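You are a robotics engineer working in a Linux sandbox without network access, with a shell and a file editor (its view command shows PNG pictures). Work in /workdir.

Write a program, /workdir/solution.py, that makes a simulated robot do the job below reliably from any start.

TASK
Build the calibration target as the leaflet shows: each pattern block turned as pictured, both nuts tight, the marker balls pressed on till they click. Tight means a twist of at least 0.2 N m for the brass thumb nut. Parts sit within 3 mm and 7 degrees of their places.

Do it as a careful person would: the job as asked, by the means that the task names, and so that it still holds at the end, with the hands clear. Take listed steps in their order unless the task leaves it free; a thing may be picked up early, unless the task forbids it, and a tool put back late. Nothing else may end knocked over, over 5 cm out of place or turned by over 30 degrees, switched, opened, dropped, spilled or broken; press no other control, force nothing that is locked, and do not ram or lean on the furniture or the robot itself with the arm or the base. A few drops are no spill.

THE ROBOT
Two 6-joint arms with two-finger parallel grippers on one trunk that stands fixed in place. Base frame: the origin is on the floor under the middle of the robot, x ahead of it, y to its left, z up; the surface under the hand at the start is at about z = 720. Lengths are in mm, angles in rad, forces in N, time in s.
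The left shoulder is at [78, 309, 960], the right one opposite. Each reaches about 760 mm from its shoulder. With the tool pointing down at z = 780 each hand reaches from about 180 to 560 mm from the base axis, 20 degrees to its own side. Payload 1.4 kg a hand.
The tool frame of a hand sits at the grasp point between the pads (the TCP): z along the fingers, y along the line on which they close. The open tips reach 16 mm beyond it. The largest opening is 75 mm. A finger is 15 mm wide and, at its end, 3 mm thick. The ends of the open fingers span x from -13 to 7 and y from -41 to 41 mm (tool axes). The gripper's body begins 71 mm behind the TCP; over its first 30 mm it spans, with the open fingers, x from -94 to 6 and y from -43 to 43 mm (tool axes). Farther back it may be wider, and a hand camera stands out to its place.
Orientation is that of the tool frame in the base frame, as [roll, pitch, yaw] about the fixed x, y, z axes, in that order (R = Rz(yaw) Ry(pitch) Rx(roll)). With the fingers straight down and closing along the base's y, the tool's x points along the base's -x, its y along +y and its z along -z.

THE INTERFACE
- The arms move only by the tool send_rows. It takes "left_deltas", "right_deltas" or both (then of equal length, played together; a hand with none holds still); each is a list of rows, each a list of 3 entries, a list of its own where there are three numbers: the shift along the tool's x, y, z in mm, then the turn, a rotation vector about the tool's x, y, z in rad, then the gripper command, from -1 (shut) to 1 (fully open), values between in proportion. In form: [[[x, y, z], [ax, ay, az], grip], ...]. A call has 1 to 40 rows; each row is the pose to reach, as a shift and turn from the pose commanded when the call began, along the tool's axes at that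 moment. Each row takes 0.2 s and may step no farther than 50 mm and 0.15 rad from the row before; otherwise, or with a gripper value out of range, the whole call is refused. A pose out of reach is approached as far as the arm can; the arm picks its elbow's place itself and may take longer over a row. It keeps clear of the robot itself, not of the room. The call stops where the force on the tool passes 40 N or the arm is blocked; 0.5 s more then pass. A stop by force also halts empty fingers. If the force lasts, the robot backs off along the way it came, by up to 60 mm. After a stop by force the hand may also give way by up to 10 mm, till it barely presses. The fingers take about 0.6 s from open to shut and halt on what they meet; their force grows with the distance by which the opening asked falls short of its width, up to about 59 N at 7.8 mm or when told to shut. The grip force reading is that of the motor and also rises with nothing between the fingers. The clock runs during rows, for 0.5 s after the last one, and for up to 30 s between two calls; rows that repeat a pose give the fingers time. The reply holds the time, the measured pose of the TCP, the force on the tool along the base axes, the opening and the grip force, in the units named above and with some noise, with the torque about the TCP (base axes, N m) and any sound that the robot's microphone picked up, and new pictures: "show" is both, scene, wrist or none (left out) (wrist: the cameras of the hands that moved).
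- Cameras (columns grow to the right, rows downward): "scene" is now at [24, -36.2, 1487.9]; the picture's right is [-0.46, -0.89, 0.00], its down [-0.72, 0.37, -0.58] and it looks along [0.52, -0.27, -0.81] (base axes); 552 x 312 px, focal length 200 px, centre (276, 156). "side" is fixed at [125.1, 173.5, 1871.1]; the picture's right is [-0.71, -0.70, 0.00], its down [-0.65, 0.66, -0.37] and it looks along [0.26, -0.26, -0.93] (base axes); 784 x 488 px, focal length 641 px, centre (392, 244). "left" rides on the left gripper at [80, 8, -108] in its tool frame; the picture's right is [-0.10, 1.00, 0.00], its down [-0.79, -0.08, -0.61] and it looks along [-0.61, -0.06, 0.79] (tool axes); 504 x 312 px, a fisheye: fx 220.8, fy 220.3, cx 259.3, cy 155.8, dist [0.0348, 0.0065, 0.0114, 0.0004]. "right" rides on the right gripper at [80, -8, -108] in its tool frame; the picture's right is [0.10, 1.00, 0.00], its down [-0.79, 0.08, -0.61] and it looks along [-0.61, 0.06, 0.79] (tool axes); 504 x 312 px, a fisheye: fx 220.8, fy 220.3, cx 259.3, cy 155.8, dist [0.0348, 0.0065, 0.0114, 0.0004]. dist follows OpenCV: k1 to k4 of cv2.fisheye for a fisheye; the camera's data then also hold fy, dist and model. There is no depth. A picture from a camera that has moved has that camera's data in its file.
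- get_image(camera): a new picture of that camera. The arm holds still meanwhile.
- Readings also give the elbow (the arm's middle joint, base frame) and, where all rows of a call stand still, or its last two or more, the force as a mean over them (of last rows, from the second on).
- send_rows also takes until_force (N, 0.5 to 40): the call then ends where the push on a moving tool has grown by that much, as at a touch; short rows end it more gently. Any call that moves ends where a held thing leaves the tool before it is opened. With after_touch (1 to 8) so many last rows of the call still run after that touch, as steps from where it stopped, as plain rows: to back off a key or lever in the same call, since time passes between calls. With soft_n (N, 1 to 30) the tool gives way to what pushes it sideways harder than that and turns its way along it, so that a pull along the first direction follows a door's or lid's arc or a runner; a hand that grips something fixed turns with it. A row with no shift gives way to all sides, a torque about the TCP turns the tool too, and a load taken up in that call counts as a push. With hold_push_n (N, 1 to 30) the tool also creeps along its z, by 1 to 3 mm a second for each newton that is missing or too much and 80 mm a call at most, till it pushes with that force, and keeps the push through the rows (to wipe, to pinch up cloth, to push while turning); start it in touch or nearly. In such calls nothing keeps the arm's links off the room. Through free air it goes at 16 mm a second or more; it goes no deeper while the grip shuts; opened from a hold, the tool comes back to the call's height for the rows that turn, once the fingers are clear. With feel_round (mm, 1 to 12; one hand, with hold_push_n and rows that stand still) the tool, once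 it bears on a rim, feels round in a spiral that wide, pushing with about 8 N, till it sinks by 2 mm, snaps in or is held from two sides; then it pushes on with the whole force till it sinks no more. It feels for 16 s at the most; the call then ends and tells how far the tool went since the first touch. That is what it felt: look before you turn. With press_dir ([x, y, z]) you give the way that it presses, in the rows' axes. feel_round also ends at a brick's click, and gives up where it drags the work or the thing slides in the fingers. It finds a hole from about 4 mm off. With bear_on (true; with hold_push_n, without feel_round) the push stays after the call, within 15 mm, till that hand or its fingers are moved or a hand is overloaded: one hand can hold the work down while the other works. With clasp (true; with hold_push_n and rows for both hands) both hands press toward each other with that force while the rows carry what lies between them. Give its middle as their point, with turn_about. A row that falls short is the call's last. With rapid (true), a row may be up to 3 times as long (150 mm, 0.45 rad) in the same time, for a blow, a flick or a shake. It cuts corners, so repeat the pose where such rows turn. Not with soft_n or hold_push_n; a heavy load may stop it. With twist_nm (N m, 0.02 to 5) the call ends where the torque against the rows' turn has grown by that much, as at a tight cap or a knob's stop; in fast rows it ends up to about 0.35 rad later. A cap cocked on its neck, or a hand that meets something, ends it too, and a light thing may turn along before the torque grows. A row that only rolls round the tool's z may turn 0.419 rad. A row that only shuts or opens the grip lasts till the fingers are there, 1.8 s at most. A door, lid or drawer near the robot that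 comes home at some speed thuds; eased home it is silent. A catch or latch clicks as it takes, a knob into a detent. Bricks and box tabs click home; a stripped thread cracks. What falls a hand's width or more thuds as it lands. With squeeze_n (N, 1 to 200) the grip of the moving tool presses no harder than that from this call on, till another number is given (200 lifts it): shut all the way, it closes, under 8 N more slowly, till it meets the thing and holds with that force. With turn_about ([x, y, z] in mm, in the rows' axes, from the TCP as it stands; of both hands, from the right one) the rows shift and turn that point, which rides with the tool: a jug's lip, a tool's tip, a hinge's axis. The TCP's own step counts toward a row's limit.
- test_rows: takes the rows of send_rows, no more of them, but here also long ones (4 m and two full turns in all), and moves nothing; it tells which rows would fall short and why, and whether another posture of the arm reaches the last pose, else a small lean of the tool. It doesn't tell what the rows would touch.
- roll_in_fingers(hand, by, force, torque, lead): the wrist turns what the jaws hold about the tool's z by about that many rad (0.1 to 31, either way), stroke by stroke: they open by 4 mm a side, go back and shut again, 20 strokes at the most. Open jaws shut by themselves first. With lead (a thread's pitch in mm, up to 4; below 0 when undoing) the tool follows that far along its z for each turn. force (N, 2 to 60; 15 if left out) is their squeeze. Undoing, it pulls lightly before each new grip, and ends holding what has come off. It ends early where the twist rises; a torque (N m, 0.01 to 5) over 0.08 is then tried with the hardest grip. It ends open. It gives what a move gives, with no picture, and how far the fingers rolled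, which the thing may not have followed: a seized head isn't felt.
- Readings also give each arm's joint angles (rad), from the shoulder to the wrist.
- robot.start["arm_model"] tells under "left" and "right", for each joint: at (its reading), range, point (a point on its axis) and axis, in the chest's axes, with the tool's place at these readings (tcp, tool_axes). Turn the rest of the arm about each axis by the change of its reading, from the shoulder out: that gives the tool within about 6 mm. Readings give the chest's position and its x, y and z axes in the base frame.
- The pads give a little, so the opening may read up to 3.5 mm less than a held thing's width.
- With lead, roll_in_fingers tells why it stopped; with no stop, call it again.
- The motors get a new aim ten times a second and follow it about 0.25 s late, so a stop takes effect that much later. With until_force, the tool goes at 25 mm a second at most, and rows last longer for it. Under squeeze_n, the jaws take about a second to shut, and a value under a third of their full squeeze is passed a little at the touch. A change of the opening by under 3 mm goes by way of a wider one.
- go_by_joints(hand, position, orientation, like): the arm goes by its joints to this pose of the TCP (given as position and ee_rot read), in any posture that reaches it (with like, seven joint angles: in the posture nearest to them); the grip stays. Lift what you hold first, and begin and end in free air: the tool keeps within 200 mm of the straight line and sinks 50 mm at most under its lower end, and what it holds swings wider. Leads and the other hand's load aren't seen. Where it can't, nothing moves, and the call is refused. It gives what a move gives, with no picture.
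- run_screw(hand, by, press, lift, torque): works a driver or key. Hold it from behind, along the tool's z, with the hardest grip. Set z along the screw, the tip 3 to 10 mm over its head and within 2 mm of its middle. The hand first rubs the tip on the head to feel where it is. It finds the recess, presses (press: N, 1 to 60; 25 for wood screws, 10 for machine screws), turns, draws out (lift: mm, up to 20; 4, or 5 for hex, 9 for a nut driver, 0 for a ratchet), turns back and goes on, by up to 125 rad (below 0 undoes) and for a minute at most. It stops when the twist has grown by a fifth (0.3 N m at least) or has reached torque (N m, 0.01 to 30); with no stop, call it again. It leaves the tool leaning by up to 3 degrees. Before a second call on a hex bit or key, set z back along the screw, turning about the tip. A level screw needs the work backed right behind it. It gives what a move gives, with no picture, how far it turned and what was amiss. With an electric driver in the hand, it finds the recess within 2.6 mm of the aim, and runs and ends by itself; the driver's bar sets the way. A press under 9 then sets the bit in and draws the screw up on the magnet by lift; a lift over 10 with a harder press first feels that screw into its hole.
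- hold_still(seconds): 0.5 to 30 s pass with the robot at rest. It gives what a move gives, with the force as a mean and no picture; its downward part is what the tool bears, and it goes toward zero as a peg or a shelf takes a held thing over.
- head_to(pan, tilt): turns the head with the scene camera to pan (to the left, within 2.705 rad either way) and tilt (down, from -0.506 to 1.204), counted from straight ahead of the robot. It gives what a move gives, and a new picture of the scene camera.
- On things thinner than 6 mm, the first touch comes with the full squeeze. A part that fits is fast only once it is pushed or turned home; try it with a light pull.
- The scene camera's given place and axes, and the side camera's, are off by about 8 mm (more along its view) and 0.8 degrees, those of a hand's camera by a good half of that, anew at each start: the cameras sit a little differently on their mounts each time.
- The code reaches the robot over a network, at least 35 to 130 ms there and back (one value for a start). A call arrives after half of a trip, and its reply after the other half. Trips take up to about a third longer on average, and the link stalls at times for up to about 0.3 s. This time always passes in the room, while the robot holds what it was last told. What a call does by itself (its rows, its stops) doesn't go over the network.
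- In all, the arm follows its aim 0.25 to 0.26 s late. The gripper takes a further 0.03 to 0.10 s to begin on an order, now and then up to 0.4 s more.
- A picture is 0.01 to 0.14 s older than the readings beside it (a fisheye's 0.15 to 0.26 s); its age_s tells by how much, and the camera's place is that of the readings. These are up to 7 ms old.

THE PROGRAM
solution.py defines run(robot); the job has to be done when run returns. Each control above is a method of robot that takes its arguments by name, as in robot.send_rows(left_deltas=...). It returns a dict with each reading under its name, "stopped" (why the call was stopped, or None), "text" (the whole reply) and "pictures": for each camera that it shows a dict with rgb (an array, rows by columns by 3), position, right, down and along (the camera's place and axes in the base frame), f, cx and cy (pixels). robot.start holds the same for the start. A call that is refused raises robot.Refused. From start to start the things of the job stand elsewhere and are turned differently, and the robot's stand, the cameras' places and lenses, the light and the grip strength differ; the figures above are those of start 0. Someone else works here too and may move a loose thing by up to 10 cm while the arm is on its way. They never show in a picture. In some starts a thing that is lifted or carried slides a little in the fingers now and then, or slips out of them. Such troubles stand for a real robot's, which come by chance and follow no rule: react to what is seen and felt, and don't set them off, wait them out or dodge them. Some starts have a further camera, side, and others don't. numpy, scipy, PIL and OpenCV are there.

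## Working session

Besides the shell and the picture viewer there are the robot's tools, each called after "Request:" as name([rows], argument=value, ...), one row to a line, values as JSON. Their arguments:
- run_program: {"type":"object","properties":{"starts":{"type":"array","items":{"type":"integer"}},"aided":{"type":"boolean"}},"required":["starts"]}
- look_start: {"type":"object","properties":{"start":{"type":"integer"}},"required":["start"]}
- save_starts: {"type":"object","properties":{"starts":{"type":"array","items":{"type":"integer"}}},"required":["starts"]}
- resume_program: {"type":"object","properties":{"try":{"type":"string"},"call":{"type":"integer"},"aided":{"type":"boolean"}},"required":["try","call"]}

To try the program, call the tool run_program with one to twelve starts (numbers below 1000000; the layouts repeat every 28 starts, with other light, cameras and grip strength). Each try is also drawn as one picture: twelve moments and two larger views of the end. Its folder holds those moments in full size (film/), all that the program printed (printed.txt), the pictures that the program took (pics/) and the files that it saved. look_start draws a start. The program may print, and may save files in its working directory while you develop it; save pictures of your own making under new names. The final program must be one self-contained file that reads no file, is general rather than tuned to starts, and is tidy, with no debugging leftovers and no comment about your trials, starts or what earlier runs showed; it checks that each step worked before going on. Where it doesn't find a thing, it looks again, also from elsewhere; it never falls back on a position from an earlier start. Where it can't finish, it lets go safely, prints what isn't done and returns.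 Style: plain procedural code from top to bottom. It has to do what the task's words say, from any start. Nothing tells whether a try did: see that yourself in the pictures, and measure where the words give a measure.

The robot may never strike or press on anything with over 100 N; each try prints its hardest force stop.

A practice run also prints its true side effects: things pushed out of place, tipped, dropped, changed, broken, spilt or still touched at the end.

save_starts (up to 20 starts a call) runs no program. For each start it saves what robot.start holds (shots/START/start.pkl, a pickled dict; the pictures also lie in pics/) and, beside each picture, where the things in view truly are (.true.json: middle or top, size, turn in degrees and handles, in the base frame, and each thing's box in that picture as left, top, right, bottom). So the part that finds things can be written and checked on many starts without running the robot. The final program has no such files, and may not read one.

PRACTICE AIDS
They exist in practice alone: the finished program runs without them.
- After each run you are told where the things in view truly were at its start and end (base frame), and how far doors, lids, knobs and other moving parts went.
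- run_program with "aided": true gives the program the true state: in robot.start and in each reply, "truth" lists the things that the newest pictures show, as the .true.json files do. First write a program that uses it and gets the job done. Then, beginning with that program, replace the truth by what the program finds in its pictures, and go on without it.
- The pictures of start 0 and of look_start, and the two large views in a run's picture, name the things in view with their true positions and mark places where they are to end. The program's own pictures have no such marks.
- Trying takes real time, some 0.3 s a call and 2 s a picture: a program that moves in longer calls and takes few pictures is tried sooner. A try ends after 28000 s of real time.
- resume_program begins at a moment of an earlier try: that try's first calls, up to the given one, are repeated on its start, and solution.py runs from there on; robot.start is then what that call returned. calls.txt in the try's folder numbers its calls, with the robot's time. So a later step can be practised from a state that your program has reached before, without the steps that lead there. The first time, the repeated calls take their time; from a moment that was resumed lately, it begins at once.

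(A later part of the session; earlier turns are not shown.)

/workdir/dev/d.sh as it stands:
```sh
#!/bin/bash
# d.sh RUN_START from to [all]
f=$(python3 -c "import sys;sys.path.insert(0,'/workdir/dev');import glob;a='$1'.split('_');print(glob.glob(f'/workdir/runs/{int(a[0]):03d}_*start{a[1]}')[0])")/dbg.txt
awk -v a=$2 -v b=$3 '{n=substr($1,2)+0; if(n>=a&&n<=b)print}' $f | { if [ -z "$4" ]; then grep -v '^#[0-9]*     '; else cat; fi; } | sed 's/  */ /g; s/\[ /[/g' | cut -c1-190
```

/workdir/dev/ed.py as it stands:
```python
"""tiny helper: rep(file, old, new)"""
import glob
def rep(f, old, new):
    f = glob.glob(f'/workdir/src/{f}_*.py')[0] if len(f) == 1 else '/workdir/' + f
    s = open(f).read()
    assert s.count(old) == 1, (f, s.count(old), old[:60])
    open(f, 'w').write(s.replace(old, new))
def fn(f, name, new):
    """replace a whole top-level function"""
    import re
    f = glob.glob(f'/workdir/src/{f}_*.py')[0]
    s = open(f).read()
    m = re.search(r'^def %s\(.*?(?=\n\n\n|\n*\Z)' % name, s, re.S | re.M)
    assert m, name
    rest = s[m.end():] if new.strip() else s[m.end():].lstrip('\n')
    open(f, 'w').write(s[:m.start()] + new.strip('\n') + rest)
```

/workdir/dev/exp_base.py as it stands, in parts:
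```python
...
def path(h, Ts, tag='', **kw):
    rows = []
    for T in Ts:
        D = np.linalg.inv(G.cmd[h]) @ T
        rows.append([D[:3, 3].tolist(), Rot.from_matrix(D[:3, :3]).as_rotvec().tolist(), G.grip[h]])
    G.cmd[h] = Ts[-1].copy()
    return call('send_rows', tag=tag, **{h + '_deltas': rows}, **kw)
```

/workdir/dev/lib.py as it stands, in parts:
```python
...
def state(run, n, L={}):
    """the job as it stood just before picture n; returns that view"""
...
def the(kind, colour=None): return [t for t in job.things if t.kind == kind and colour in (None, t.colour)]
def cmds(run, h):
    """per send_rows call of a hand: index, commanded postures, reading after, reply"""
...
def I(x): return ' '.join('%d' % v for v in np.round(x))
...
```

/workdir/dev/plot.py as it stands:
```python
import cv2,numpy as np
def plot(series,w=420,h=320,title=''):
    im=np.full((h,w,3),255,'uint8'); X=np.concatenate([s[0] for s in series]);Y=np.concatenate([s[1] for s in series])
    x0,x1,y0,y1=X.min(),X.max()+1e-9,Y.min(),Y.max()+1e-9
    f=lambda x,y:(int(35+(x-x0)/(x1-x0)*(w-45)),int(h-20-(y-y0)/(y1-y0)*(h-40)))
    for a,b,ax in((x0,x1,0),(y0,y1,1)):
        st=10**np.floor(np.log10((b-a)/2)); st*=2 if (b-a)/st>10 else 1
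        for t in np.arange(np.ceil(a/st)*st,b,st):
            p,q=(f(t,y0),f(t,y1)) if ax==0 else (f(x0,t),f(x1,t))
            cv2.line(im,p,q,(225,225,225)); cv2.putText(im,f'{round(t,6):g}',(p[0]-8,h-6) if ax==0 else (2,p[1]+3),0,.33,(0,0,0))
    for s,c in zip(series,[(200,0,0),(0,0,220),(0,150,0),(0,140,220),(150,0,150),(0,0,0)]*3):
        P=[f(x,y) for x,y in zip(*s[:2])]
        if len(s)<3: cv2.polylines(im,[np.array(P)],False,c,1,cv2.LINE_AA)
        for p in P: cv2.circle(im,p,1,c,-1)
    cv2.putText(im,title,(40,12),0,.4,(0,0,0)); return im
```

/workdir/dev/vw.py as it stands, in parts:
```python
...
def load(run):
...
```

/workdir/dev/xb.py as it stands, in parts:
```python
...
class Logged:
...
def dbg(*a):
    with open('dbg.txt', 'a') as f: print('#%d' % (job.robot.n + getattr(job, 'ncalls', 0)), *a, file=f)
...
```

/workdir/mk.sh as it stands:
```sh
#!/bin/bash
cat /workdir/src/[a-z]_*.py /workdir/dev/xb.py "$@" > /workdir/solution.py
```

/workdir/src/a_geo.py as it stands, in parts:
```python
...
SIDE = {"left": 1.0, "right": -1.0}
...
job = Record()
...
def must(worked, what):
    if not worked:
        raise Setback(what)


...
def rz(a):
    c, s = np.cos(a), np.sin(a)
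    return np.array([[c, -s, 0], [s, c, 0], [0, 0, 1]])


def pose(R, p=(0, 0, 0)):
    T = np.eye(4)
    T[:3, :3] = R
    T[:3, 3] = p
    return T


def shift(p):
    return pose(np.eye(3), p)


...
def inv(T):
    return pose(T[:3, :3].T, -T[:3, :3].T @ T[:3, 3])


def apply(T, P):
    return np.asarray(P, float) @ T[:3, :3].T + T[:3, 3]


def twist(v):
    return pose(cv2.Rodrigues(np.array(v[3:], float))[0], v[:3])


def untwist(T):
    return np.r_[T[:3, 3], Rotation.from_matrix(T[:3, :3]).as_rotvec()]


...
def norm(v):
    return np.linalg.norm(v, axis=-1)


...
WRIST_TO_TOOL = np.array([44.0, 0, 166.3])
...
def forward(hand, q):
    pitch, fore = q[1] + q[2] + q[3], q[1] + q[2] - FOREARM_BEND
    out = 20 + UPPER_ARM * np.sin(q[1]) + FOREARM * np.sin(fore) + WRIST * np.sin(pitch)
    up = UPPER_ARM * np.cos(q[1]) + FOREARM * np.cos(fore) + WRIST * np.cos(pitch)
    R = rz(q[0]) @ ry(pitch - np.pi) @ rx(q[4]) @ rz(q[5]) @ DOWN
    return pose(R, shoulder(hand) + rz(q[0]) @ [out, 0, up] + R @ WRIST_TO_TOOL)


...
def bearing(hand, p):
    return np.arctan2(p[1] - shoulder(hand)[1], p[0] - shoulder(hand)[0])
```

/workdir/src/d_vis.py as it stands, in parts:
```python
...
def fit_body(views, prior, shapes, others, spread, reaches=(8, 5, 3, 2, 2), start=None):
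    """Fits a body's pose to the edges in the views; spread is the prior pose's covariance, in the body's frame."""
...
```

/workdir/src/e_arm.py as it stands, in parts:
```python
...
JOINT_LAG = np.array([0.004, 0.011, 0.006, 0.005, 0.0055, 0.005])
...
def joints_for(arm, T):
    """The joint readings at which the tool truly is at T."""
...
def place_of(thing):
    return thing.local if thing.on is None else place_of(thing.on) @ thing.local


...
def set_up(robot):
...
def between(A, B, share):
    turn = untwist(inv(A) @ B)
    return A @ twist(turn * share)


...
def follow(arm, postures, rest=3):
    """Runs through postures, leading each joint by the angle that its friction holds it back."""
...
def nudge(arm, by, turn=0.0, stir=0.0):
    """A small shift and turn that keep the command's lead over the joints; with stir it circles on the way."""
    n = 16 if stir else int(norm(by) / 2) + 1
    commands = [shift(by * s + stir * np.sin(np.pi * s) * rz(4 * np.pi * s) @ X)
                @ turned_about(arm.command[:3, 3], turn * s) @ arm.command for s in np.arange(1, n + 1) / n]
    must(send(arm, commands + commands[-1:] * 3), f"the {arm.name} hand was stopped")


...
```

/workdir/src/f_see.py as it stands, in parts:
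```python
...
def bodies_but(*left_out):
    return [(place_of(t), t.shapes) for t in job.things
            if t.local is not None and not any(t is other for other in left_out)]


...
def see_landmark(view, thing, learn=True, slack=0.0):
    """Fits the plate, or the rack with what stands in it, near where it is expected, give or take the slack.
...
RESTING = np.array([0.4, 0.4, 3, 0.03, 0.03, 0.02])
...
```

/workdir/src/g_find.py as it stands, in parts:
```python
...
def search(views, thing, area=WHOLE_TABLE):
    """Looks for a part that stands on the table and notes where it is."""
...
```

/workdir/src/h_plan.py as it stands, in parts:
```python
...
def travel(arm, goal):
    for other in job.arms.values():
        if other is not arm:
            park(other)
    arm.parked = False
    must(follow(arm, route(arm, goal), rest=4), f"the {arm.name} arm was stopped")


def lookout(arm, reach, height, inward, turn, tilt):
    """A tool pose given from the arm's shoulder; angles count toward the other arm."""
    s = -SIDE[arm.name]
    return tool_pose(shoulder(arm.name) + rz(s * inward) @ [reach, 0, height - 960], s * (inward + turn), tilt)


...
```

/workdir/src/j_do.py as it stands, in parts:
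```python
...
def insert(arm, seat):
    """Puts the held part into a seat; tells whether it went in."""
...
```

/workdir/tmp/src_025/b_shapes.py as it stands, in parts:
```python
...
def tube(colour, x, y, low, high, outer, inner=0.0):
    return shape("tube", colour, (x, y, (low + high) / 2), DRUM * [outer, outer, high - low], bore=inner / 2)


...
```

```bash
cd /workdir; export OMP_NUM_THREADS=1 OPENBLAS_NUM_THREADS=1; cat > tmp/a.py <<'E'
exec(open('dev/lib.py').read())
for s in (3,18,27,22):
  run=f'27_{s}'; h='right'
  C=cmds(run,h); play=np.zeros(6); last=C[0][1][0]; out=[]
  for i,Q,q,r in C:
        for c in Q: play=np.clip(play+c-last,-JOINT_LAG,JOINT_LAG); last=c
        if len(Q)>8 and not r['stopped'] and forward(h,q)[2,3]>775 and norm(Q[-1]-Q[-3])<1e-6 and 'out of reach' not in r['text']:
            out.append('%d:%d'%(i,(q-Q[-1]+play)[3]*1e3))
  print(s,*out[:22],'...',*out[22::8])
  print([ (i,e['name']) for i,e in enumerate(load(run)) if e['name']=='go_by_joints' or e['r'].get('stopped')])
E
python3 tmp/a.py; grep -h '!!' runs/027_start{3,18,27,22}/dbg.txt | grep -v 'snap\|GAVE' | cut -c1-200
```

```text
3 2:5 21:0 23:-3 25:-1 27:-8 29:5 31:0 33:0 35:0 37:-4 54:-9 61:3 63:-8 64:0 66:6 85:0 90:3 92:1 110:1 131:-5 138:-5 140:0 ... 150:29 198:26 240:18 275:13 314:17 346:12 421:17 553:19 620:12 645:24 677:8 726:19 791:16 817:25 849:11 928:20 978:15 1004:20 1036:16 1121:30 1211:21 1315:20 1463:7
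[(147, 'send_rows'), (163, 'send_rows'), (179, 'send_rows')]
18 2:-1 21:3 23:-4 25:4 27:5 29:0 31:-2 33:-1 35:-6 37:1 53:-1 71:1 78:1 80:12 87:0 92:0 94:9 106:24 122:21 124:32 138:32 140:28 ... 155:2 230:36 309:33 387:-1 468:31 578:16 765:25 919:38 988:23 1031:19 1151:30 1227:28 1306:23 1388:37 1433:45 1499:29 1550:29 1583:32 1615:29 1733:32 1806:32 1867:24 1899:55 1936:33
[(103, 'send_rows'), (119, 'send_rows'), (135, 'send_rows'), (152, 'go_by_joints'), (164, 'send_rows'), (180, 'send_rows'), (197, 'go_by_joints'), (209, 'send_rows'), (225, 'send_rows'), (241, 'send_rows'), (254, 'send_rows'), (272, 'go_by_joints'), (288, 'send_rows'), (304, 'send_rows'), (320, 'send_rows'), (336, 'send_rows'), (352, 'send_rows'), (369, 'go_by_joints'), (384, 'go_by_joints'), (400, 'send_rows'), (416, 'send_rows'), (435, 'go_by_joints'), (447, 'send_rows'), (463, 'send_rows'), (481, 'send_rows'), (498, 'go_by_joints'), (514, 'send_rows')]
27 2:1 21:3 23:0 25:4 27:2 29:-3 31:-11 33:-6 35:-2 37:-2 55:-1 64:0 71:6 87:-4 94:0 96:-2 115:-4 122:3 124:-7 138:-3 143:0 145:-2 ... 154:0 225:24 279:13 326:28 342:25 399:14 447:13 584:21 718:12 799:37 887:17 915:16 947:22 1020:16 1092:19 1148:5 1260:4 1380:8 1498:2 1584:-6
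[(170, 'send_rows'), (188, 'send_rows'), (204, 'send_rows'), (222, 'send_rows'), (242, 'send_rows')]
22 2:1 21:4 23:-5 25:11 27:-7 29:0 31:4 33:-5 35:-3 37:-5 48:-3 55:-3 73:5 75:0 86:-1 90:0 99:-8 101:0 105:5 106:0 127:4 139:-19 ... 149:0 322:0 449:22 517:14 583:15 669:9 725:15 806:12 1085:16
[(83, 'go_by_joints'), (96, 'go_by_joints'), (426, 'send_rows')]
#147 !! right hand out of reach, approached as far as the arm can: row 25 (row 25: the arm would meet the robot's body; short by 5.0 mm and 0.0 rad) | stopped in row 26 (right hand): the arm was block
#163 !! right hand out of reach, approached as far as the arm can: row 7 (row 7: the arm would meet the robot's body; short by 5.0 mm and 0.0 rad) | stopped in row 8 (right hand): the arm was blocked;
#179 !! right hand out of reach, approached as far as the arm can: row 7 (row 7: the arm would meet the robot's body; short by 7.0 mm and 0.0 rad) | stopped in row 8 (right hand): the arm was blocked;
#103 !! right hand out of reach, approached as far as the arm can: row 36 (row 36: the arm would meet the robot's body; short by 6.0 mm and 0.0 rad) | stopped in row 37 (right hand): the arm was block
#119 !! right hand out of reach, approached as far as the arm can: row 8 (row 8: the arm would meet the robot's body; short by 5.0 mm and 0.0 rad) | stopped in row 9 (right hand): the arm was blocked;
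#135 !! right hand out of reach, approached as far as the arm can: row 7 (row 7: the arm would meet the robot's body; short by 8.0 mm and 0.0 rad) | stopped in row 8 (right hand): the arm was blocked;
#151 !! right hand out of reach, approached as far as the arm can: row 4 (row 4: the arm would meet the robot's body; short by 5.0 mm and 0.017 rad)
#164 !! right hand out of reach, approached as far as the arm can: row 6 (row 6: the arm would meet the robot's body; short by 5.0 mm and 0.0 rad) | stopped in row 7 (right hand): the arm was blocked;
#180 !! right hand out of reach, approached as far as the arm can: row 4 (row 4: the arm would meet the robot's body; short by 3.0 mm and 0.017 rad) | stopped in row 5 (right hand): the arm was blocke
#196 !! right hand out of reach, approached as far as the arm can: row 4 (row 4: the arm would meet the robot's body; short by 3.0 mm and 0.017 rad)
#209 !! right hand out of reach, approached as far as the arm can: row 6 (row 6: the arm would meet the robot's body; short by 5.0 mm and 0.0 rad) | stopped in row 7 (right hand): the arm was blocked;
#225 !! right hand out of reach, approached as far as the arm can: row 4 (row 4: the arm would meet the robot's body; short by 5.0 mm and 0.017 rad) | stopped in row 5 (right hand): the arm was blocke
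#241 !! right hand out of reach, approached as far as the arm can: row 4 (row 4: the arm would meet the robot's body; short by 4.0 mm and 0.017 rad) | stopped in row 5 (right hand): the arm was blocke
#254 !! stopped in row 2 (right hand): the force on the tool passed its limit at 42 N (the readings are from after the stop); the commanded pose is now the measured one
#271 !! right hand out of reach, approached as far as the arm can: row 6 (row 6: the arm would meet the robot's body; short by 5.0 mm and 0.0 rad)
#288 !! right hand out of reach, approached as far as the arm can: row 6 (row 6: the arm would meet the robot's body; short by 4.0 mm and 0.0 rad) | stopped in row 7 (right hand): the arm was blocked;
#304 !! right hand out of reach, approached as far as the arm can: row 4 (row 4: the arm would meet the robot's body; short by 4.0 mm and 0.017 rad) | stopped in row 5 (right hand): the arm was blocke
#320 !! right hand out of reach, approached as far as the arm can: row 4 (row 4: the arm would meet the robot's body; short by 5.0 mm and 0.017 rad) | stopped in row 5 (right hand): the arm was blocke
#336 !! right hand out of reach, approached as far as the arm can: row 4 (row 4: the arm would meet the robot's body; short by 3.0 mm and 0.017 rad) | stopped in row 5 (right hand): the arm was blocke
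#352 !! right hand out of reach, approached as far as the arm can: row 4 (row 4: the arm would meet the robot's body; short by 5.0 mm and 0.017 rad) | stopped in row 5 (right hand): the arm was blocke
#368 !! right hand out of reach, approached as far as the arm can: row 4 (row 4: the arm would meet the robot's body; short by 5.0 mm and 0.017 rad)
#383 !! right hand out of reach, approached as far as the arm can: row 4 (row 4: the arm would meet the robot's body; short by 5.0 mm and 0.017 rad)
#400 !! right hand out of reach, approached as far as the arm can: row 6 (row 6: the arm would meet the robot's body; short by 5.0 mm and 0.0 rad) | stopped in row 7 (right hand): the arm was blocked;
#416 !! right hand out of reach, approached as far as the arm can: row 4 (row 4: the arm would meet the robot's body; short by 3.0 mm and 0.017 rad) | stopped in row 5 (right hand): the arm was blocke
#434 !! right hand out of reach, approached as far as the arm can: row 4 (row 4: the arm would meet the robot's body; short by 6.0 mm and 0.017 rad)
#447 !! right hand out of reach, approached as far as the arm can: row 4 (row 4: the arm would meet the robot's body; short by 9.0 mm and 0.035 rad) | stopped in row 5 (right hand): the arm was blocke
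#463 !! right hand out of reach, approached as far as the arm can: row 4 (row 4: the arm would meet the robot's body; short by 8.0 mm and 0.035 rad) | stopped in row 5 (right hand): the arm was blocke
#481 !! right hand out of reach, approached as far as the arm can: row 4 (row 4: the arm would meet the robot's body; short by 8.0 mm and 0.035 rad) | stopped in row 5 (right hand): the arm was blocke
#497 !! right hand out of reach, approached as far as the arm can: row 4 (row 4: the arm would meet the robot's body; short by 11.0 mm and 0.035 rad)
#514 !! right hand out of reach, approached as far as the arm can: row 6 (row 6: the arm would meet the robot's body; short by 7.0 mm and 0.0 rad) | stopped in row 7 (right hand): the arm was blocked;
#170 !! right hand out of reach, approached as far as the arm can: row 36 (row 36: the arm would meet the robot's body; short by 7.0 mm and 0.0 rad) | stopped in row 37 (right hand): the arm was block
#188 !! right hand out of reach, approached as far as the arm can: row 8 (row 8: the arm would meet the robot's body; short by 6.0 mm and 0.0 rad) | stopped in row 9 (right hand): the arm was blocked;
#204 !! right hand out of reach, approached as far as the arm can: row 7 (row 7: the arm would meet the robot's body; short by 6.0 mm and 0.0 rad) | stopped in row 8 (right hand): the arm was blocked;
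#222 !! right hand out of reach, approached as far as the arm can: row 7 (row 7: the arm would meet the robot's body; short by 7.0 mm and 0.0 rad) | stopped in row 8 (right hand): the arm was blocked;
#242 !! right hand out of reach, approached as far as the arm can: row 6 (row 6: the arm would meet the robot's body; short by 4.0 mm and 0.0 rad) | stopped in row 7 (right hand): the arm was blocked;
#82 !! right hand out of reach, approached as far as the arm can: row 27 (row 27: the arm would meet the robot's body; short by 4.0 mm and 0.0 rad)
#95 !! right hand out of reach, approached as far as the arm can: row 9 (row 9: the arm would meet the robot's body; short by 6.0 mm and 0.0 rad)
#426 !! stopped in row 18 (right hand): the held thing left the tool; the commanded pose is now the measured one
```

```bash
cd /workdir; export OMP_NUM_THREADS=1 OPENBLAS_NUM_THREADS=1
cat > tmp/a.py <<'E'
exec(open('dev/lib.py').read())
import re
for run in [f'25_{s}' for s in (0,1,10,24,26)]+[f'27_{s}' for s in (3,4,5,8,12,15,16,18,20,22,25,27)]:
  for h in SIDE:
    for i,Q,q,r in cmds(run,h):
        m=re.search(r'row (\d+): the arm would (.*?);',r['text'])
        if m:
            T=forward(h,Q[int(m[1])-1]); print(run,h[0],I(T[:3,3]),'tilt %.2f'%np.arctan2(-T[2,0],-T[2,2]),'wrist',I(apply(T,-WRIST_TO_TOOL)),'cam',I(apply(T,[80,0,-108])),m[2][-8:]); break
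E
python3 tmp/a.py
```

```text
25_1 r 280 -63 732 tilt 0.13 wrist 299 -37 901 cam 185 -59 827 t's body
25_24 l 301 -15 731 tilt 0.38 wrist 280 -12 902 cam 187 -4 802 t's body
25_26 r 282 -40 731 tilt 0.16 wrist 297 -24 902 cam 185 -40 825 t's body
27_3 r 295 -192 721 tilt 0.30 wrist 286 -169 892 cam 186 -185 800 t's body
27_5 r 297 -46 728 tilt 0.35 wrist 281 -42 900 cam 186 -58 802 t's body
27_12 r 297 -49 725 tilt 0.38 wrist 276 -45 896 cam 183 -57 796 t's body
27_15 r 296 -35 729 tilt 0.36 wrist 279 -36 900 cam 184 -51 802 t's body
27_16 l 294 46 726 tilt 0.32 wrist 281 33 897 cam 184 52 803 t's body
27_16 r 297 -50 725 tilt 0.35 wrist 279 -34 896 cam 185 -57 799 t's body
27_18 r 289 -200 719 tilt 0.24 wrist 291 -171 888 cam 185 -192 803 t's body
27_20 l 290 52 722 tilt 0.26 wrist 287 27 892 cam 184 50 805 t's body
27_20 r 298 -2 729 tilt 0.34 wrist 284 5 900 cam 187 -6 804 t's body
27_22 r 295 -71 722 tilt 0.31 wrist 285 -55 893 cam 186 -72 800 t's body
27_25 l 298 4 727 tilt 0.36 wrist 279 -4 898 cam 185 10 800 t's body
27_25 r 296 -28 726 tilt 0.35 wrist 278 -9 896 cam 184 -33 800 t's body
27_27 r 288 -201 719 tilt 0.26 wrist 286 -176 889 cam 182 -192 801 t's body
```

```bash
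cd /workdir; export OMP_NUM_THREADS=1 OPENBLAS_NUM_THREADS=1; cat > dev/st.py <<'E'
"""statistics of picks and insertions: st.py RUN [starts]"""
import sys,glob,re,numpy as np
from collections import defaultdict,Counter
np.set_printoptions(precision=1,suppress=True)
vec=lambda l:[float(x) for x in re.search(r'\[(.*?)\]',l)[1].split()]
first=defaultdict(list); tries=defaultdict(list); ats=defaultdict(list); bad=[]
for d in sorted(glob.glob(f'runs/{int(sys.argv[1]):03d}_*')):
    s=d.split('start')[1]
    if sys.argv[2:] and s not in sys.argv[2:]: continue
    for blk in re.split(r'\n(?=#\d+ (?:MOVE|PULL))',open(d+'/dbg.txt').read())[1:]:
        L=blk.split('\n'); k=L[0].split()[2] if 'MOVE' in L[0] else 'pull'
        m=[vec(l) for l in L if 'grip miss [' in l]; a=[l for l in L if '   at [' in l]
        if m: first[k].append(m[0]); tries[k].append(len(m))
        if a: ats[k].append(len(a))
        if len(a)>10 or 'SLID' in blk: bad.append(f"{s}{L[0].split()[0]}:{k}{len(a)}"+'S'*blk.count('SLID'))
for k in first: print(k,'first',np.median(first[k],0),np.std(first[k],0),'looks',sorted(Counter(tries[k]).items()),'\n   insert',*[f'{a}x{b}' for a,b in sorted(Counter(ats[k]).items())])
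print(*bad)
E
python3 dev/st.py 27 4 5 8 12 15 16 20 25
```

```text
bar first [ 1.2  0.6 -0.4] [1.  0.9 0.5] looks [(1, 10), (2, 1), (3, 1), (4, 2), (6, 1)] 
   insert 5x1 7x2 9x2 14x1 15x1 16x1
nut first [ 0.8  0.2 -0.6] [1.  0.9 0.9] looks [(1, 9), (2, 5), (3, 2), (4, 1), (6, 5)] 
   insert 3x4 4x4 5x3 8x2 9x1 11x1 18x1 53x1
block first [ 0.9  1.3 -0.8] [1.4 1.2 1.2] looks [(1, 17), (2, 9), (3, 4), (4, 3), (5, 2), (6, 19)] 
   insert 4x9 5x11 6x10 7x3 8x1 9x5 16x1
pull first [ 1.1  0.4 -0.9] [1. 1. 1.] looks [(1, 5), (2, 5), (4, 2), (6, 1)] 
   insert
level first [ 0.9  1.1 -1. ] [1.7 1.1 1. ] looks [(1, 2), (2, 1), (4, 3), (5, 1), (6, 4)] 
   insert 3x1 4x1 5x2 6x2 7x1
post first [ 0.2 -0.9 -1.6] [1.1 1.1 1.1] looks [(1, 11), (2, 25), (3, 2), (4, 1), (6, 3)] 
   insert 4x11 5x9 6x6 7x10 8x4 9x2
ball first [ 1.2 -0.3 -0.3] [1.3 1.3 1. ] looks [(1, 15), (2, 8), (4, 3), (5, 3), (6, 15)] 
   insert 4x1 5x10 6x9 7x10 8x6 9x1 10x2
12#125:bar16 12#582:block9S 12#627:block16 12#711:post6S 16#244:nut53 20#92:bar14 4#255:nut18 8#105:bar15 8#305:nut11 8#623:level6S
```

```bash
cd /workdir; f() { dev/d.sh $1 $2 $3 | sed 's/ at / /; s/\. / /g; s/\.\]/]/g' | cut -c1-${4:-64}; }; f 27_16 244 312; echo; f 27_12 125 170; echo; f 27_12 627 672
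```

```text
#244 MOVE nut brass right 0.28 tilt 25 [609 -269.4 -0 ] -> [431.
#251 grip miss [-0.6 0.2 -3.1]
#253 grip miss [0.1 0.4 0.5]
#255 gripped 23.6 [-1 -0.3 -0.7 0 0 -0.1]
#260 [-2.4 -0.9 18.2 -0.5 0.2 -0.1] [0 0 0] 
#262 [-3.2 -1.4 14.4 -1 0.1 -0 ] [-1 -1 1] 
#264 [-3.3 -1.5 13.3 -1.1 0.8 -0.1] [-4 -2 0] 
#266 [-3.2 -1.5 13.3 -1.2 1.5 -0.1] [-4 -3 2] 
#268 [-3 -1.5 13.3 -1.4 2.1 -0.1] [-4 -3 3] 
#270 [-2.8 -1.5 13.3 -1.8 2.6 -0.1] [-4 -4 4] 
#272 [-2.5 -1.7 13.4 -2.3 3.1 -0.1] [-6 -3 3] 
#274 [-2.2 -1.9 13.1 -2.9 3.4 -0.1] [-6 -4 5] 
#276 [-2.2 -1.8 13 -3.1 3.9 -0.1] [-7 -3 5] 
#278 [-2.1 -1.8 13.1 -3.3 4.4 -0.1] [-7 -4 6] 
#280 [-2 -1.8 13.1 -3.8 4.8 -0.1] [-7 -5 5] 
#282 [-1.8 -1.8 13 -4.1 5.1 -0.1] [-8 -5 6] 
#283 RETRY nut
#287 [-3.1 0.1 16.7 -0.3 0.8 0.3] [2 2 -2] 
#289 [-2.5 -0.3 16.8 -0.2 0.7 0.2] [-1 1 -1] 
#291 [0.2 -0.8 17.7 0 0.5 0.1] [-2 -0 0] 
#293 [1.7 0 17.7 0.7 0.6 0.1] [-3 -1 0] 
#295 [4 1.3 17.7 0.9 0.1 0.1] [0 0 1] 
#297 [1.6 -0.3 14.5 0.3 -0.2 0.1] [2 0 1] 
#299 [1.7 -0.1 14.3 0.5 -0.2 0.1] [2 1 2] 
#301 [1.7 -0.1 14.4 0.9 -0.4 0.1] [4 1 1] 
#303 [1.6 -0.1 14.4 0.8 -0.7 0.1] [3 1 1] 
#305 [1.5 -0.1 14.4 0.8 -1 0.1] [3 0 0] 
#307 [1.7 0.2 14.2 1 -1.1 0.1] [2 0 6] 
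#309 [1.7 0.4 14.3 1.2 -1.4 0.1] [3 0 5] 
#310 RETRY nut

#125 MOVE bar white right 0.25 tilt 16 [259.9 3 -0 ] -> [436.2 -
#131 grip miss [2.5 0.2 -0.2]
#133 grip miss [2.3 1.8 1.8]
#136 grip miss [2.2 3.9 -2.3]
#138 grip miss [0 1 1.8]
#141 grip miss [1.2 1.9 -1.9]
#143 grip miss [1.9 2.7 0.4]
#145 gripped 21.3 [-2.9 0.2 0.2 0.6 -0.4 -0 ]
#150 [-0.6 -2.8 32.4 -0.3 0.3 -0.3] [1 -0 0] 
#152 [-2.1 -3.8 26.4 -0.6 0.8 -0.4] [-4 -3 -0] 
#154 [2.1 -0.9 25.8 -0.3 0.2 -0.4] [-3 -2 0] 
#156 [3 0.2 25.6 -0.2 0.1 -0.3] [-4 -2 1] 
#158 [3.6 0.8 25.4 -0.1 0.1 -0.2] [3 2 4] 
#160 [3.8 3.3 25.6 -0 -1.6 0 ] [-3 -2 2] 
#162 [0.4 3.3 25.5 -0 -1.9 0.4] [-3 -1 1] 
#162 RETRY bar
#166 [-0.7 -1.6 33.8 -0.3 -0.1 0 ] [-3 -2 -0] 
#168 [-2.2 -2.6 27.7 -0.6 0.5 0 ] [-4 -2 0] 
#170 [2.7 1 27.1 -0.3 -0 -0 ] [-4 -1 -0] 

#627 sits 0.78/83 [0 0.1 -0.7 -0.7 0.6 0.2]
#627 MOVE block yellow right 0.19 tilt 16 [440.5 -327.2 -172.1] 
#633 grip miss [0.5 1.2 -0.1]
#635 gripped 30.8 [1 -0 -0.2 -0.2 0.1 -0.7]
#641 [-2.4 -1 15.4 -0.3 0.7 0.6] [-0 -1 1] 
#643 [-3.9 -1.9 9.3 -0.3 1.4 0.5] [-2 -2 0] 
#645 [2.6 1.7 8.9 -0.6 1.5 0.4] [-3 -2 0] 
#647 [2.6 1.5 8.8 -0.7 1.6 0.5] [0 0 0] 
#649 [2.3 1.4 7.9 -0.1 1 0.4] [2 2 4] 
#651 [2.4 1.3 8 0.2 0.6 0.4] [1 1 4] 
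#653 [2.6 1.1 7.8 0.6 -0.3 0.4] [-1 0 4] 
#655 [2.7 0.4 7.8 0.7 -1.1 0.5] [-1 -0 3] 
#655 RETRY block
#659 [0.9 -0.6 15.5 0 -0.5 0.1] [-2 -0 1] 
#661 [1.4 0 13.5 0.2 -0.1 0.1] [-2 -1 0] 
#663 [2.6 1 11.7 0.5 0.4 -0.1] [-0 -1 1] 
#665 [0.8 -0.9 9.3 0.2 -0.5 -0.4] [0 -0 1] 
#667 [-0.4 -1 8.4 0.4 -0.1 -0.2] [1 1 0] 
#669 [0.8 -0.4 7.1 0.6 -0.7 -0.6] [-1 -1 2] 
#671 [-0.1 -0.1 5.7 0.5 -0.4 -0.4] [0 -0 1] 
```

```bash
cd /workdir; cat > tmp/e.py <<'E'
import sys; sys.path.insert(0,'dev')
from ed import *
fn('e','glide','''
def line(arm, A, B, step):
    """Postures for a straight move, about a step apart."""
    way = untwist(inv(A) @ B)
    n = int(max(norm(way[:3]), 300 * norm(way[3:])) / step) + 1
    return [joints_for(arm, between(A, B, (k + 1) / n)) for k in range(n)]


def glide(arm, T, step=10.0, rest=3):
    must(follow(arm, line(arm, arm.local, T, step), rest), f"the {arm.name} hand was stopped")


def come_down(arm, T, k=1.0, pace=3.5):
    """Lowers the tool to T while it rights itself a little, so that each joint always arrives from the same side."""
    lean = twist(np.r_[0, 0, 0, rz(bearing(arm.name, T[:3, 3])) @ [0.04 * k, 0.025 * k, 0]])
    above = pose((lean @ T)[:3, :3], T[:3, 3] + Z * 20)
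    must(follow(arm, line(arm, arm.local, above, 6) + line(arm, above, T, pace)), f"the {arm.name} hand was stopped")
''')
E
python3 tmp/e.py; cat > dev/x15.py <<'E'

def run(robot):
    set_up(Logged(robot)); rng = np.random.default_rng(int(robot.start['left_position'][0] * 10)); out = []
    arm = job.arms['right']; tip = [0, 0, 28]
    for trial in range(8):
        r, t = rng.uniform(320, 430), rng.choice([.15, .3, .45, .7]); r += 250 * t
        T = lookout(arm, r, 815, rng.uniform(-.1, .1), rng.uniform(-.7, .7), t)
        travel(arm, shift(Z * 60) @ T)
        for mode in rng.permutation(4):
            k, pace = [(0, 3.5), (1, 3.5), (1, 2), (-1, 3.5)][mode]
            T2 = shift([*rng.normal(0, 1.5, 2), 0]) @ T
            glide(arm, shift(Z * 32) @ T, 10, rest=0); row = []; bias = np.zeros(3)
            for n in range(3):
                come_down(arm, shift(bias) @ T2, k, pace)
                e = apply(arm.local, tip) - apply(T2, tip); bias -= e * (0.9, 0.6, 0)[n]
                row.append(rz(-arm.joints[0]) @ e)
            for d in (4, 7):
                nudge(arm, -Z * (4 if d == 4 else 3)); row.append(rz(-arm.joints[0]) @ (apply(arm.local, tip) - apply(T2, tip) - e + Z * d))
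            out.append((mode, arm.joints[2], row))
    pickle.dump(out, open('out.pkl', 'wb'))
E
./mk.sh dev/x15.py
```

```text
(no output)
```

Request:
run_program(starts=[1,10])

```text
start 1: the program ran to its end; ended at 509 s after 201 calls; force stops 0; side effects: none; picture: runs/028_start1/film.png
truly, at the start (base frame, mm): green pattern block middle [396.0, -400.0, 732.0], turned 96.0 degrees; white pattern block middle [384.0, 83.0, 732.0], turned -109.0 degrees; orange pattern block middle [559.0, -202.0, 732.0], turned 65.0 degrees; purple pattern block middle [360.0, 17.0, 732.0], turned -13.0 degrees; yellow pattern block middle [378.0, -80.0, 732.0], turned 101.0 degrees; striped scale bar middle [291.0, -199.0, 727.0], turned -94.0 degrees; round bubble level middle [559.0, -320.0, 729.0], turned -122.0 degrees; blue marker post middle [490.0, 319.0, 773.0], turned 16.0 degrees; red marker post middle [460.0, 421.0, 761.0], turned 16.0 degrees; black marker post middle [520.0, 217.0, 786.0], turned 16.0 degrees; red marker post middle [475.0, 370.0, 761.0], turned 16.0 degrees; blue marker post middle [505.0, 268.0, 773.0], turned 16.0 degrees; brass thumb nut middle [507.0, -255.0, 728.0], turned -74.0 degrees; brass thumb nut middle [477.0, -201.0, 728.0], turned -43.0 degrees; marker ball middle [399.0, 403.0, 744.0], turned 16.0 degrees; marker ball middle [414.0, 352.0, 744.0], turned 16.0 degrees
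truly, at the end (base frame, mm): green pattern block middle [396.0, -400.0, 732.0], turned 96.0 degrees; white pattern block middle [384.0, 83.0, 732.0], turned -109.0 degrees; orange pattern block middle [559.0, -202.0, 732.0], turned 65.0 degrees; purple pattern block middle [360.0, 17.0, 732.0], turned -13.0 degrees; yellow pattern block middle [378.0, -80.0, 732.0], turned 101.0 degrees; striped scale bar middle [291.0, -199.0, 727.0], turned -94.0 degrees; round bubble level middle [559.0, -320.0, 729.0], turned -122.0 degrees; blue marker post middle [490.0, 319.0, 773.0], turned 16.0 degrees; red marker post middle [460.0, 421.0, 761.0], turned 16.0 degrees; black marker post middle [520.0, 217.0, 786.0], turned 16.0 degrees; red marker post middle [475.0, 370.0, 761.0], turned 16.0 degrees; blue marker post middle [505.0, 268.0, 773.0], turned 16.0 degrees; brass thumb nut middle [507.0, -255.0, 728.0], turned -74.0 degrees; brass thumb nut middle [477.0, -201.0, 728.0], turned -43.0 degrees; marker ball middle [399.0, 403.0, 744.0], turned 16.0 degrees; marker ball middle [414.0, 352.0, 744.0], turned 16.0 degrees

start 10: the program ran to its end; ended at 500 s after 201 calls; force stops 0; side effects: none; picture: runs/028_start10/film.png
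truly, at the start (base frame, mm): green pattern block middle [350.0, 167.0, 732.0], turned -118.0 degrees; white pattern block middle [268.0, -211.0, 732.0], turned 115.0 degrees; orange pattern block middle [579.0, -323.0, 732.0], turned -170.0 degrees; purple pattern block middle [505.0, 229.0, 732.0], turned 126.0 degrees; yellow pattern block middle [581.0, -155.0, 732.0], turned 170.0 degrees; striped scale bar middle [335.0, -8.0, 727.0], turned -118.0 degrees; round bubble level middle [521.0, -239.0, 729.0], turned -43.0 degrees; blue marker post middle [386.0, 369.0, 773.0], turned -9.0 degrees; red marker post middle [402.0, 474.0, 761.0], turned -9.0 degrees; black marker post middle [370.0, 264.0, 786.0], turned -9.0 degrees; red marker post middle [394.0, 421.0, 761.0], turned -9.0 degrees; blue marker post middle [378.0, 317.0, 773.0], turned -9.0 degrees; brass thumb nut middle [464.0, -268.0, 728.0], turned -77.0 degrees; brass thumb nut middle [502.0, -120.0, 728.0], turned -154.0 degrees; marker ball middle [339.0, 483.0, 744.0], turned -9.0 degrees; marker ball middle [331.0, 431.0, 744.0], turned -9.0 degrees
truly, at the end (base frame, mm): green pattern block middle [350.0, 167.0, 732.0], turned -118.0 degrees; white pattern block middle [268.0, -211.0, 732.0], turned 115.0 degrees; orange pattern block middle [579.0, -323.0, 732.0], turned -170.0 degrees; purple pattern block middle [505.0, 229.0, 732.0], turned 126.0 degrees; yellow pattern block middle [581.0, -155.0, 732.0], turned 170.0 degrees; striped scale bar middle [335.0, -8.0, 727.0], turned -118.0 degrees; round bubble level middle [521.0, -239.0, 729.0], turned -43.0 degrees; blue marker post middle [386.0, 369.0, 773.0], turned -9.0 degrees; red marker post middle [402.0, 474.0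, 761.0], turned -9.0 degrees; black marker post middle [370.0, 264.0, 786.0], turned -9.0 degrees; red marker post middle [394.0, 421.0, 761.0], turned -9.0 degrees; blue marker post middle [378.0, 317.0, 773.0], turned -9.0 degrees; brass thumb nut middle [464.0, -268.0, 728.0], turned -77.0 degrees; brass thumb nut middle [502.0, -120.0, 728.0], turned -154.0 degrees; marker ball middle [339.0, 483.0, 744.0], turned -9.0 degrees; marker ball middle [331.0, 431.0, 744.0], turned -9.0 degrees
```

```bash
cd /workdir; python3 - <<'E'
import pickle,glob,numpy as np
np.set_printoptions(precision=1,suppress=True,linewidth=200)
O=[o for f in glob.glob('runs/028_*/out.pkl') for o in pickle.load(open(f,'rb'))]
for m in range(4):
    A=np.array([o[2] for o in O if o[0]==m])
    print(m,'mean',*A.mean(0)[[0,3,4]],'\n  sd',*A.std(0))
E
```

```text
0 mean [-0.6 -0.2 -0.3] [-0.2  0.1  0.1] [-0.   0.1  0. ] 
  sd [0.6 1.2 0.9] [0.6 2.2 0.6] [0.4 1.7 0.7] [0.4 0.3 0.6] [0.7 0.3 0.8]
1 mean [-0.7 -0.2 -0.1] [0.7 0.2 1.2] [0.8 0.3 1.7] 
  sd [0.9 0.5 1.8] [1.2 0.8 1.9] [1.  0.5 1.5] [0.7 0.3 1. ] [1.  0.4 1.7]
2 mean [-0.9 -0.1 -0.6] [0.4 0.1 1.3] [0.5 0.1 1.6] 
  sd [1.2 0.5 1.8] [0.9 0.4 1. ] [1.4 0.3 2. ] [0.8 0.3 1. ] [1.  0.3 1.5]
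3 mean [ 0.5 -0.6  0.4] [ 1.1 -0.1  1. ] [ 1.9 -0.2  1.8] 
  sd [1.2 0.6 1.5] [1.5 0.7 1.7] [1.5 0.6 1.6] [1.2 0.4 1.1] [1.3 0.2 1.3]
```

```bash
cd /workdir
cat >> dev/st.py <<'E'
E=defaultdict(list); G=defaultdict(list)
for d in sorted(glob.glob(f'runs/{int(sys.argv[1]):03d}_*')):
    if sys.argv[2:] and d.split('start')[1] not in sys.argv[2:]: continue
    for blk in re.split(r'\n(?=#\d+ (?:MOVE|PULL))',open(d+'/dbg.txt').read())[1:]:
        L=blk.split('\n'); a=[vec(l) for l in L if '   at [' in l]
        if a and 'SETBACK' not in blk: E[L[0].split()[2]].append(a[-1][:3])
for k in E: print(k,'in seat',np.median(E[k],0),np.std(E[k],0),np.abs(E[k]).max(0))
E
python3 dev/st.py 27 4 5 8 12 15 16 20 25 | grep 'in seat'; f() { dev/d.sh $1 $2 $3 a | grep -v 'rack\|plate\|grip miss' | sed 's/\. / /g; s/\.\]/]/g' | cut -c1-${4:-64}; }; f 27_12 582 612 | grep -B5 -A2 SLID; f 27_8 623 650 | grep -B5 -A2 SLID;  f 27_12 711 740 | grep -B5 -A2 SLID; grep -c SLID runs/027*/dbg.txt | tr '\n' ' ' | sed 's/runs.027_start//g; s/.dbg.txt//g'
```

```text
bar in seat [ 0.3  0.3 -0.4] [0.6 1.  0.5] [0.9 1.2 1. ]
nut in seat [-0.9 -1.1  6. ] [0.5 0.5 0.4] [1.4 1.5 6.8]
block in seat [ 0.2  0.1 -0.6] [0.8 0.4 0.6] [4.4 1.1 1.6]
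level in seat [0.3 0.4 0.7] [0.9 0.6 0.7] [1.8 1.6 1.3]
post in seat [-0.2  0.1 -1.1] [0.8 0.6 0.8] [3. 2. 2.]
ball in seat [ 2.2 -0.9 -0.4] [1.2 1.3 0.7] [4.2 3.8 2.5]
#638 level 0.81/56 [0.5 -0.7 0 -0.1 -0.2 -0 ]
#638 gripped 24.3 [0.4 0 0.9 -0.1 -0.5 0.3]
#641 level 0.94/60 [0.1 -0.1 -0.1 -0.3 -0.8 -0 ]
#643 level 0.72/49 [-0.1 0.3 -0.2 -0.5 -0.5 0 ]
#643 level 0.98/62 [1.2 -0.1 -1.4 -0.2 -6.3 0 ]
#643 SLID
#643 at [4.7 1.3 14.3 4.8 -2.9 -0.1] [-2 -1 2] 
#645 level 0.90/43 [-0.1 0.2 -0.2 -0 0 -0 ]
#733 post 0.65/50 [-0 -0.1 -0.3 -0.1 0 -0 ]
#733 post 0.68/56 [-0.2 -0.1 -0.2 -0.1 1.4 -0 ]
#733 at [-0.6 0.2 16.5 0.1 0.8 -0.1] [-3 2 0] 
#735 post 0.43/22 [-0 -0.1 -0.2 -0.2 0 -0 ]
#735 post 0.58/31 [-0.3 -0 -0.1 -0.5 1.6 0 ]
#735 SLID
#735 at [-1.5 1 -0.8 0.8 2.1 -0.1] [0 1 3] 
#739 post 0.85/83 [-1.3 -1.2 0.8 0.5 -0.3 -0 ]
12:2 15:0 16:0 18:0 20:0 22:0 25:0 27:0 3:1 4:0 5:0 8:1 
```

```bash
cd /workdir; export OMP_NUM_THREADS=1 OPENBLAS_NUM_THREADS=1; f() { dev/d.sh $1 $2 $3 a | grep -v 'rack\|plate\|grip miss' | sed 's/\. / /g; s/\.\]/]/g' | cut -c1-${4:-64}; }; f 27_12 600 630 | grep -B3 -A1 SLID; f 27_3 0 9999 | grep -B3 -A1 SLID; f 27_16 244 260; cat > tmp/a.py <<'E'
exec(open('dev/lib.py').read())
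from collections import defaultdict
S=defaultdict(list)
for run,a,b in [('27_4',480,700),('27_5',450,650)]:
    L=load(run)
    for n in range(a,b):
        if L[n]['name']!='get_image' or n%5>1: continue
        v=state(run,n)
        for t in the('nut'):
          if t.on is job.plate and norm((place_of(t)-v.pose)[:3,3])<200 and see_landmark(v,job.plate,False):
            for lo,d in product((4,4.7,5.4),(24.5,25.2)):
                f=fit_body([v],place_of(t),[tube('brass',0,0,lo,15,d,6),tube('brass',0,0,0,lo,14,6)],bodies_but(t),np.diag(RESTING/[4,4,1,4,4,1])**2,(3,2,2))
                if f.count>20: S[lo,d].append((f.share,(inv(place_of(t))@f.pose)[2,3]))
for k,x in S.items(): print(k,np.mean(x,0).round(2),np.std(x,0).round(2),len(x))
E
python3 tmp/a.py
```

```text
#613 at [-0.5 0.3 6.8 -1 0.7 0.2] [-2 -2 2] 
#615 block 0.67/71 [0.1 -0 2.6 0.1 -0.2 -0.5]
#615 block 0.84/92 [-0.9 -0.1 0.5 0.6 -11.9 -0.6]
#615 SLID
#615 at [3.6 0.6 1.8 0.2 -11.5 0 ] [-3 -1 0] 
#1284 gripped 10.6 [-0.9 -0.3 -0.4 -0.2 -0.6 0.1]
#1287 post 0.62/57 [0 0.2 -0.4 -0.4 -0 0 ]
#1287 post 0.79/70 [1.5 0.1 -0.4 -0.4 -3.4 0 ]
#1287 SLID
#1289 post 0.73/66 [-0.2 0.1 -0.2 -0.2 0.4 0 ]
#244 MOVE nut brass right 0.28 tilt 25 [609 -269.4 -0 ] -> [431.
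#247 nut 0.96/54 [-8.3 -5.4 -1.3 -0 0 -0 ]
#247 block 0.00/0 [-0 0 0 0 0 0]
#247 block 0.96/62 [-6 -5.9 -2.2 0 0 0.3]
#247 nut 0.95/53 [-0.3 -0 -0.9 -0 0 -0 ]
#249 nut 1.00/64 [-1.4 -2.5 -1.6 -0 0.1 -0 ]
#251 nut 1.00/72 [-0.5 0.3 -2 -0 0.1 -0 ]
#253 nut 1.00/74 [-0.5 0.2 -1.9 0 0 -0 ]
#255 nut 0.89/51 [0.2 -0.6 -0.1 0.1 0.1 0 ]
#255 gripped 23.6 [-1 -0.3 -0.7 0 0 -0.1]
#258 nut 0.91/48 [0.1 -0.4 -0.4 0.3 0.2 -0 ]
#260 nut 0.83/39 [0.2 -0.2 0.1 -0 0.1 -0 ]
#260 at [-2.4 -0.9 18.2 -0.5 0.2 -0.1] [0 0 0] 
(4, 24.5) [ 0.87 -0.92] [0.09 0.24] 32
(4, 25.2) [ 0.88 -0.98] [0.09 0.33] 33
(4.7, 24.5) [ 0.9  -1.01] [0.08 0.24] 34
(4.7, 25.2) [ 0.92 -1.04] [0.07 0.28] 33
(5.4, 24.5) [ 0.91 -1.17] [0.07 0.26] 33
(5.4, 25.2) [ 0.92 -1.17] [0.07 0.26] 34
```

```bash
cd /workdir; f() { dev/d.sh $1 $2 $3 a | grep -v 'rack\|plate' | sed 's/\. / /g; s/\.\]/]/g' | cut -c1-${4:-70}; }; f 27_25 0 9999 | grep -B9 -A4 'grip missed the level'; echo; f 27_8 0 9999 | grep -B14  "ball doesn't show"; echo; f 27_22 0 9999 | grep -B7 -A1 'bar has moved'; echo;  f 27_3 0 9999 | grep -B3 -A0 'yellow block has moved' | head -4;  f 27_25 0 9999 | grep -B6 'yellow block has moved'
```

```text
#666 grip miss [-2.6 0.2 -2.5]
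#668 level 0.65/58 [-1.6 0.3 -2.4 -0 0 0 ]
#668 grip miss [-2.2 0.4 1.7]
#671 level 0.62/53 [0.6 -1.8 -1.8 0 -0 -0 ]
#671 grip miss [1.9 -0.8 -2.1]
#673 level 0.64/55 [-0.6 1.5 -2.3 -0 0 -0 ]
#673 grip miss [-0.1 1 -1.8]
#675 level 0.65/57 [0.1 0.4 -2.2 -0 -0 0 ]
#675 grip miss [-0.6 1.1 0.1]
#676 SETBACK the grip missed the level
#678 MOVE level lime right 0.67 tilt 33 [661.1 -257.4 0 ] -> [504.1 -9
#680 level 0.00/0 [0 0 0 0 0 0]
#680 level 0.97/38 [4.8 -0.7 -0.1 0 -0 -0 ]
#680 level 0.14/6 [4.2 3.7 0.6 -0 0 -0 ]

#792 post 0.70/55 [1.5 0.1 5.1 -0.3 0.4 0 ]
#792 at [-2.4 1.2 18.5 0.2 0.8 -0.1] [-1 1 0] 
#794 post 0.52/33 [0 0.1 -0 -0.1 0 0 ]
#794 post 0.54/31 [0.9 0.1 -0.2 -0.2 1.1 0 ]
#794 at [-2.9 1.7 9.2 0.6 1.2 -0.2] [-3 3 0] 
#796 post 0.36/15 [-0 0.1 0 0 0 -0 ]
#796 post 0.42/18 [-0.4 0.1 1.1 0 1.1 -0 ]
#796 at [-3 1.8 -1.4 1 1.4 -0.3] [-2 1 1] 
#800 post 0.96/89 [-0.1 -0.1 -1.4 0.1 0.5 -0 ]
#800 sits 0.96/89 [-0.1 -0 -1.4 0.2 0.5 0 ]
#800 MOVE ball pearl left 0.58 tilt 32 [346 250.1 22.3] -> [484.6 -93.
#802 ball 0.98/60 [-0.1 0 -0 0 -0 -0 ]
#804 ball 0.95/71 [-0.1 -0 -0 -0 -0 0 ]
#806 ball 0.45/35 [0.1 -0 0 -0 0 0 ]
#806 SETBACK the ball doesn't show where it was

#100 MOVE bar white right 0.25 tilt 17 [283.8 -13 -179.8] -> [434.9 -1
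#102 bar 1.00/416 [-0.6 -1.4 0.2 0.2 0 0.1]
#102 bar 1.00/416 [0 -0 0.3 0.2 0 0 ]
#104 bar 0.14/56 [-1.7 -0 0.1 -0 -0 -0.2]
#104 bar 0.56/161 [-0.5 -1.1 -0.7 0.1 0 0.2]
#104 bar 0.70/175 [-0.3 0.8 -0.7 0 0 0.2]
#104 search bar white [0.13, 0.16] [300.9 -77.6 720 0 0 0.2]
#104 SETBACK the white bar has moved
#105 MOVE bar white right 0.25 tilt 16 [300.9 -77.6 0.2] -> [434.5 -15

#62 block 0.14/10 [3.2 -1.3 0.4 -0 -0 -3.6]
#62 block 0.13/6 [2.1 -0.6 0.1 0 0 0.7]
#62 search block yellow [0.54] [356.7 -173.4 720 0 0 114.3]
#62 SETBACK the yellow block has moved
#598 block 0.83/135 [-0.7 -0.3 -0.4 -0 0 0.1]
#603 block 0.00/0 [-0 -0 0 0 0 0]
#603 block 0.11/39 [3.7 -8.4 5.5 -0.1 -0.1 2.6]
#603 block 0.04/3 [3.4 0.1 -0 -0 0 1.2]
#603 block 0.28/52 [5.1 -1.1 2.7 0 0.1 6.2]
#603 search block yellow [] []
#603 SETBACK the yellow block has moved
```

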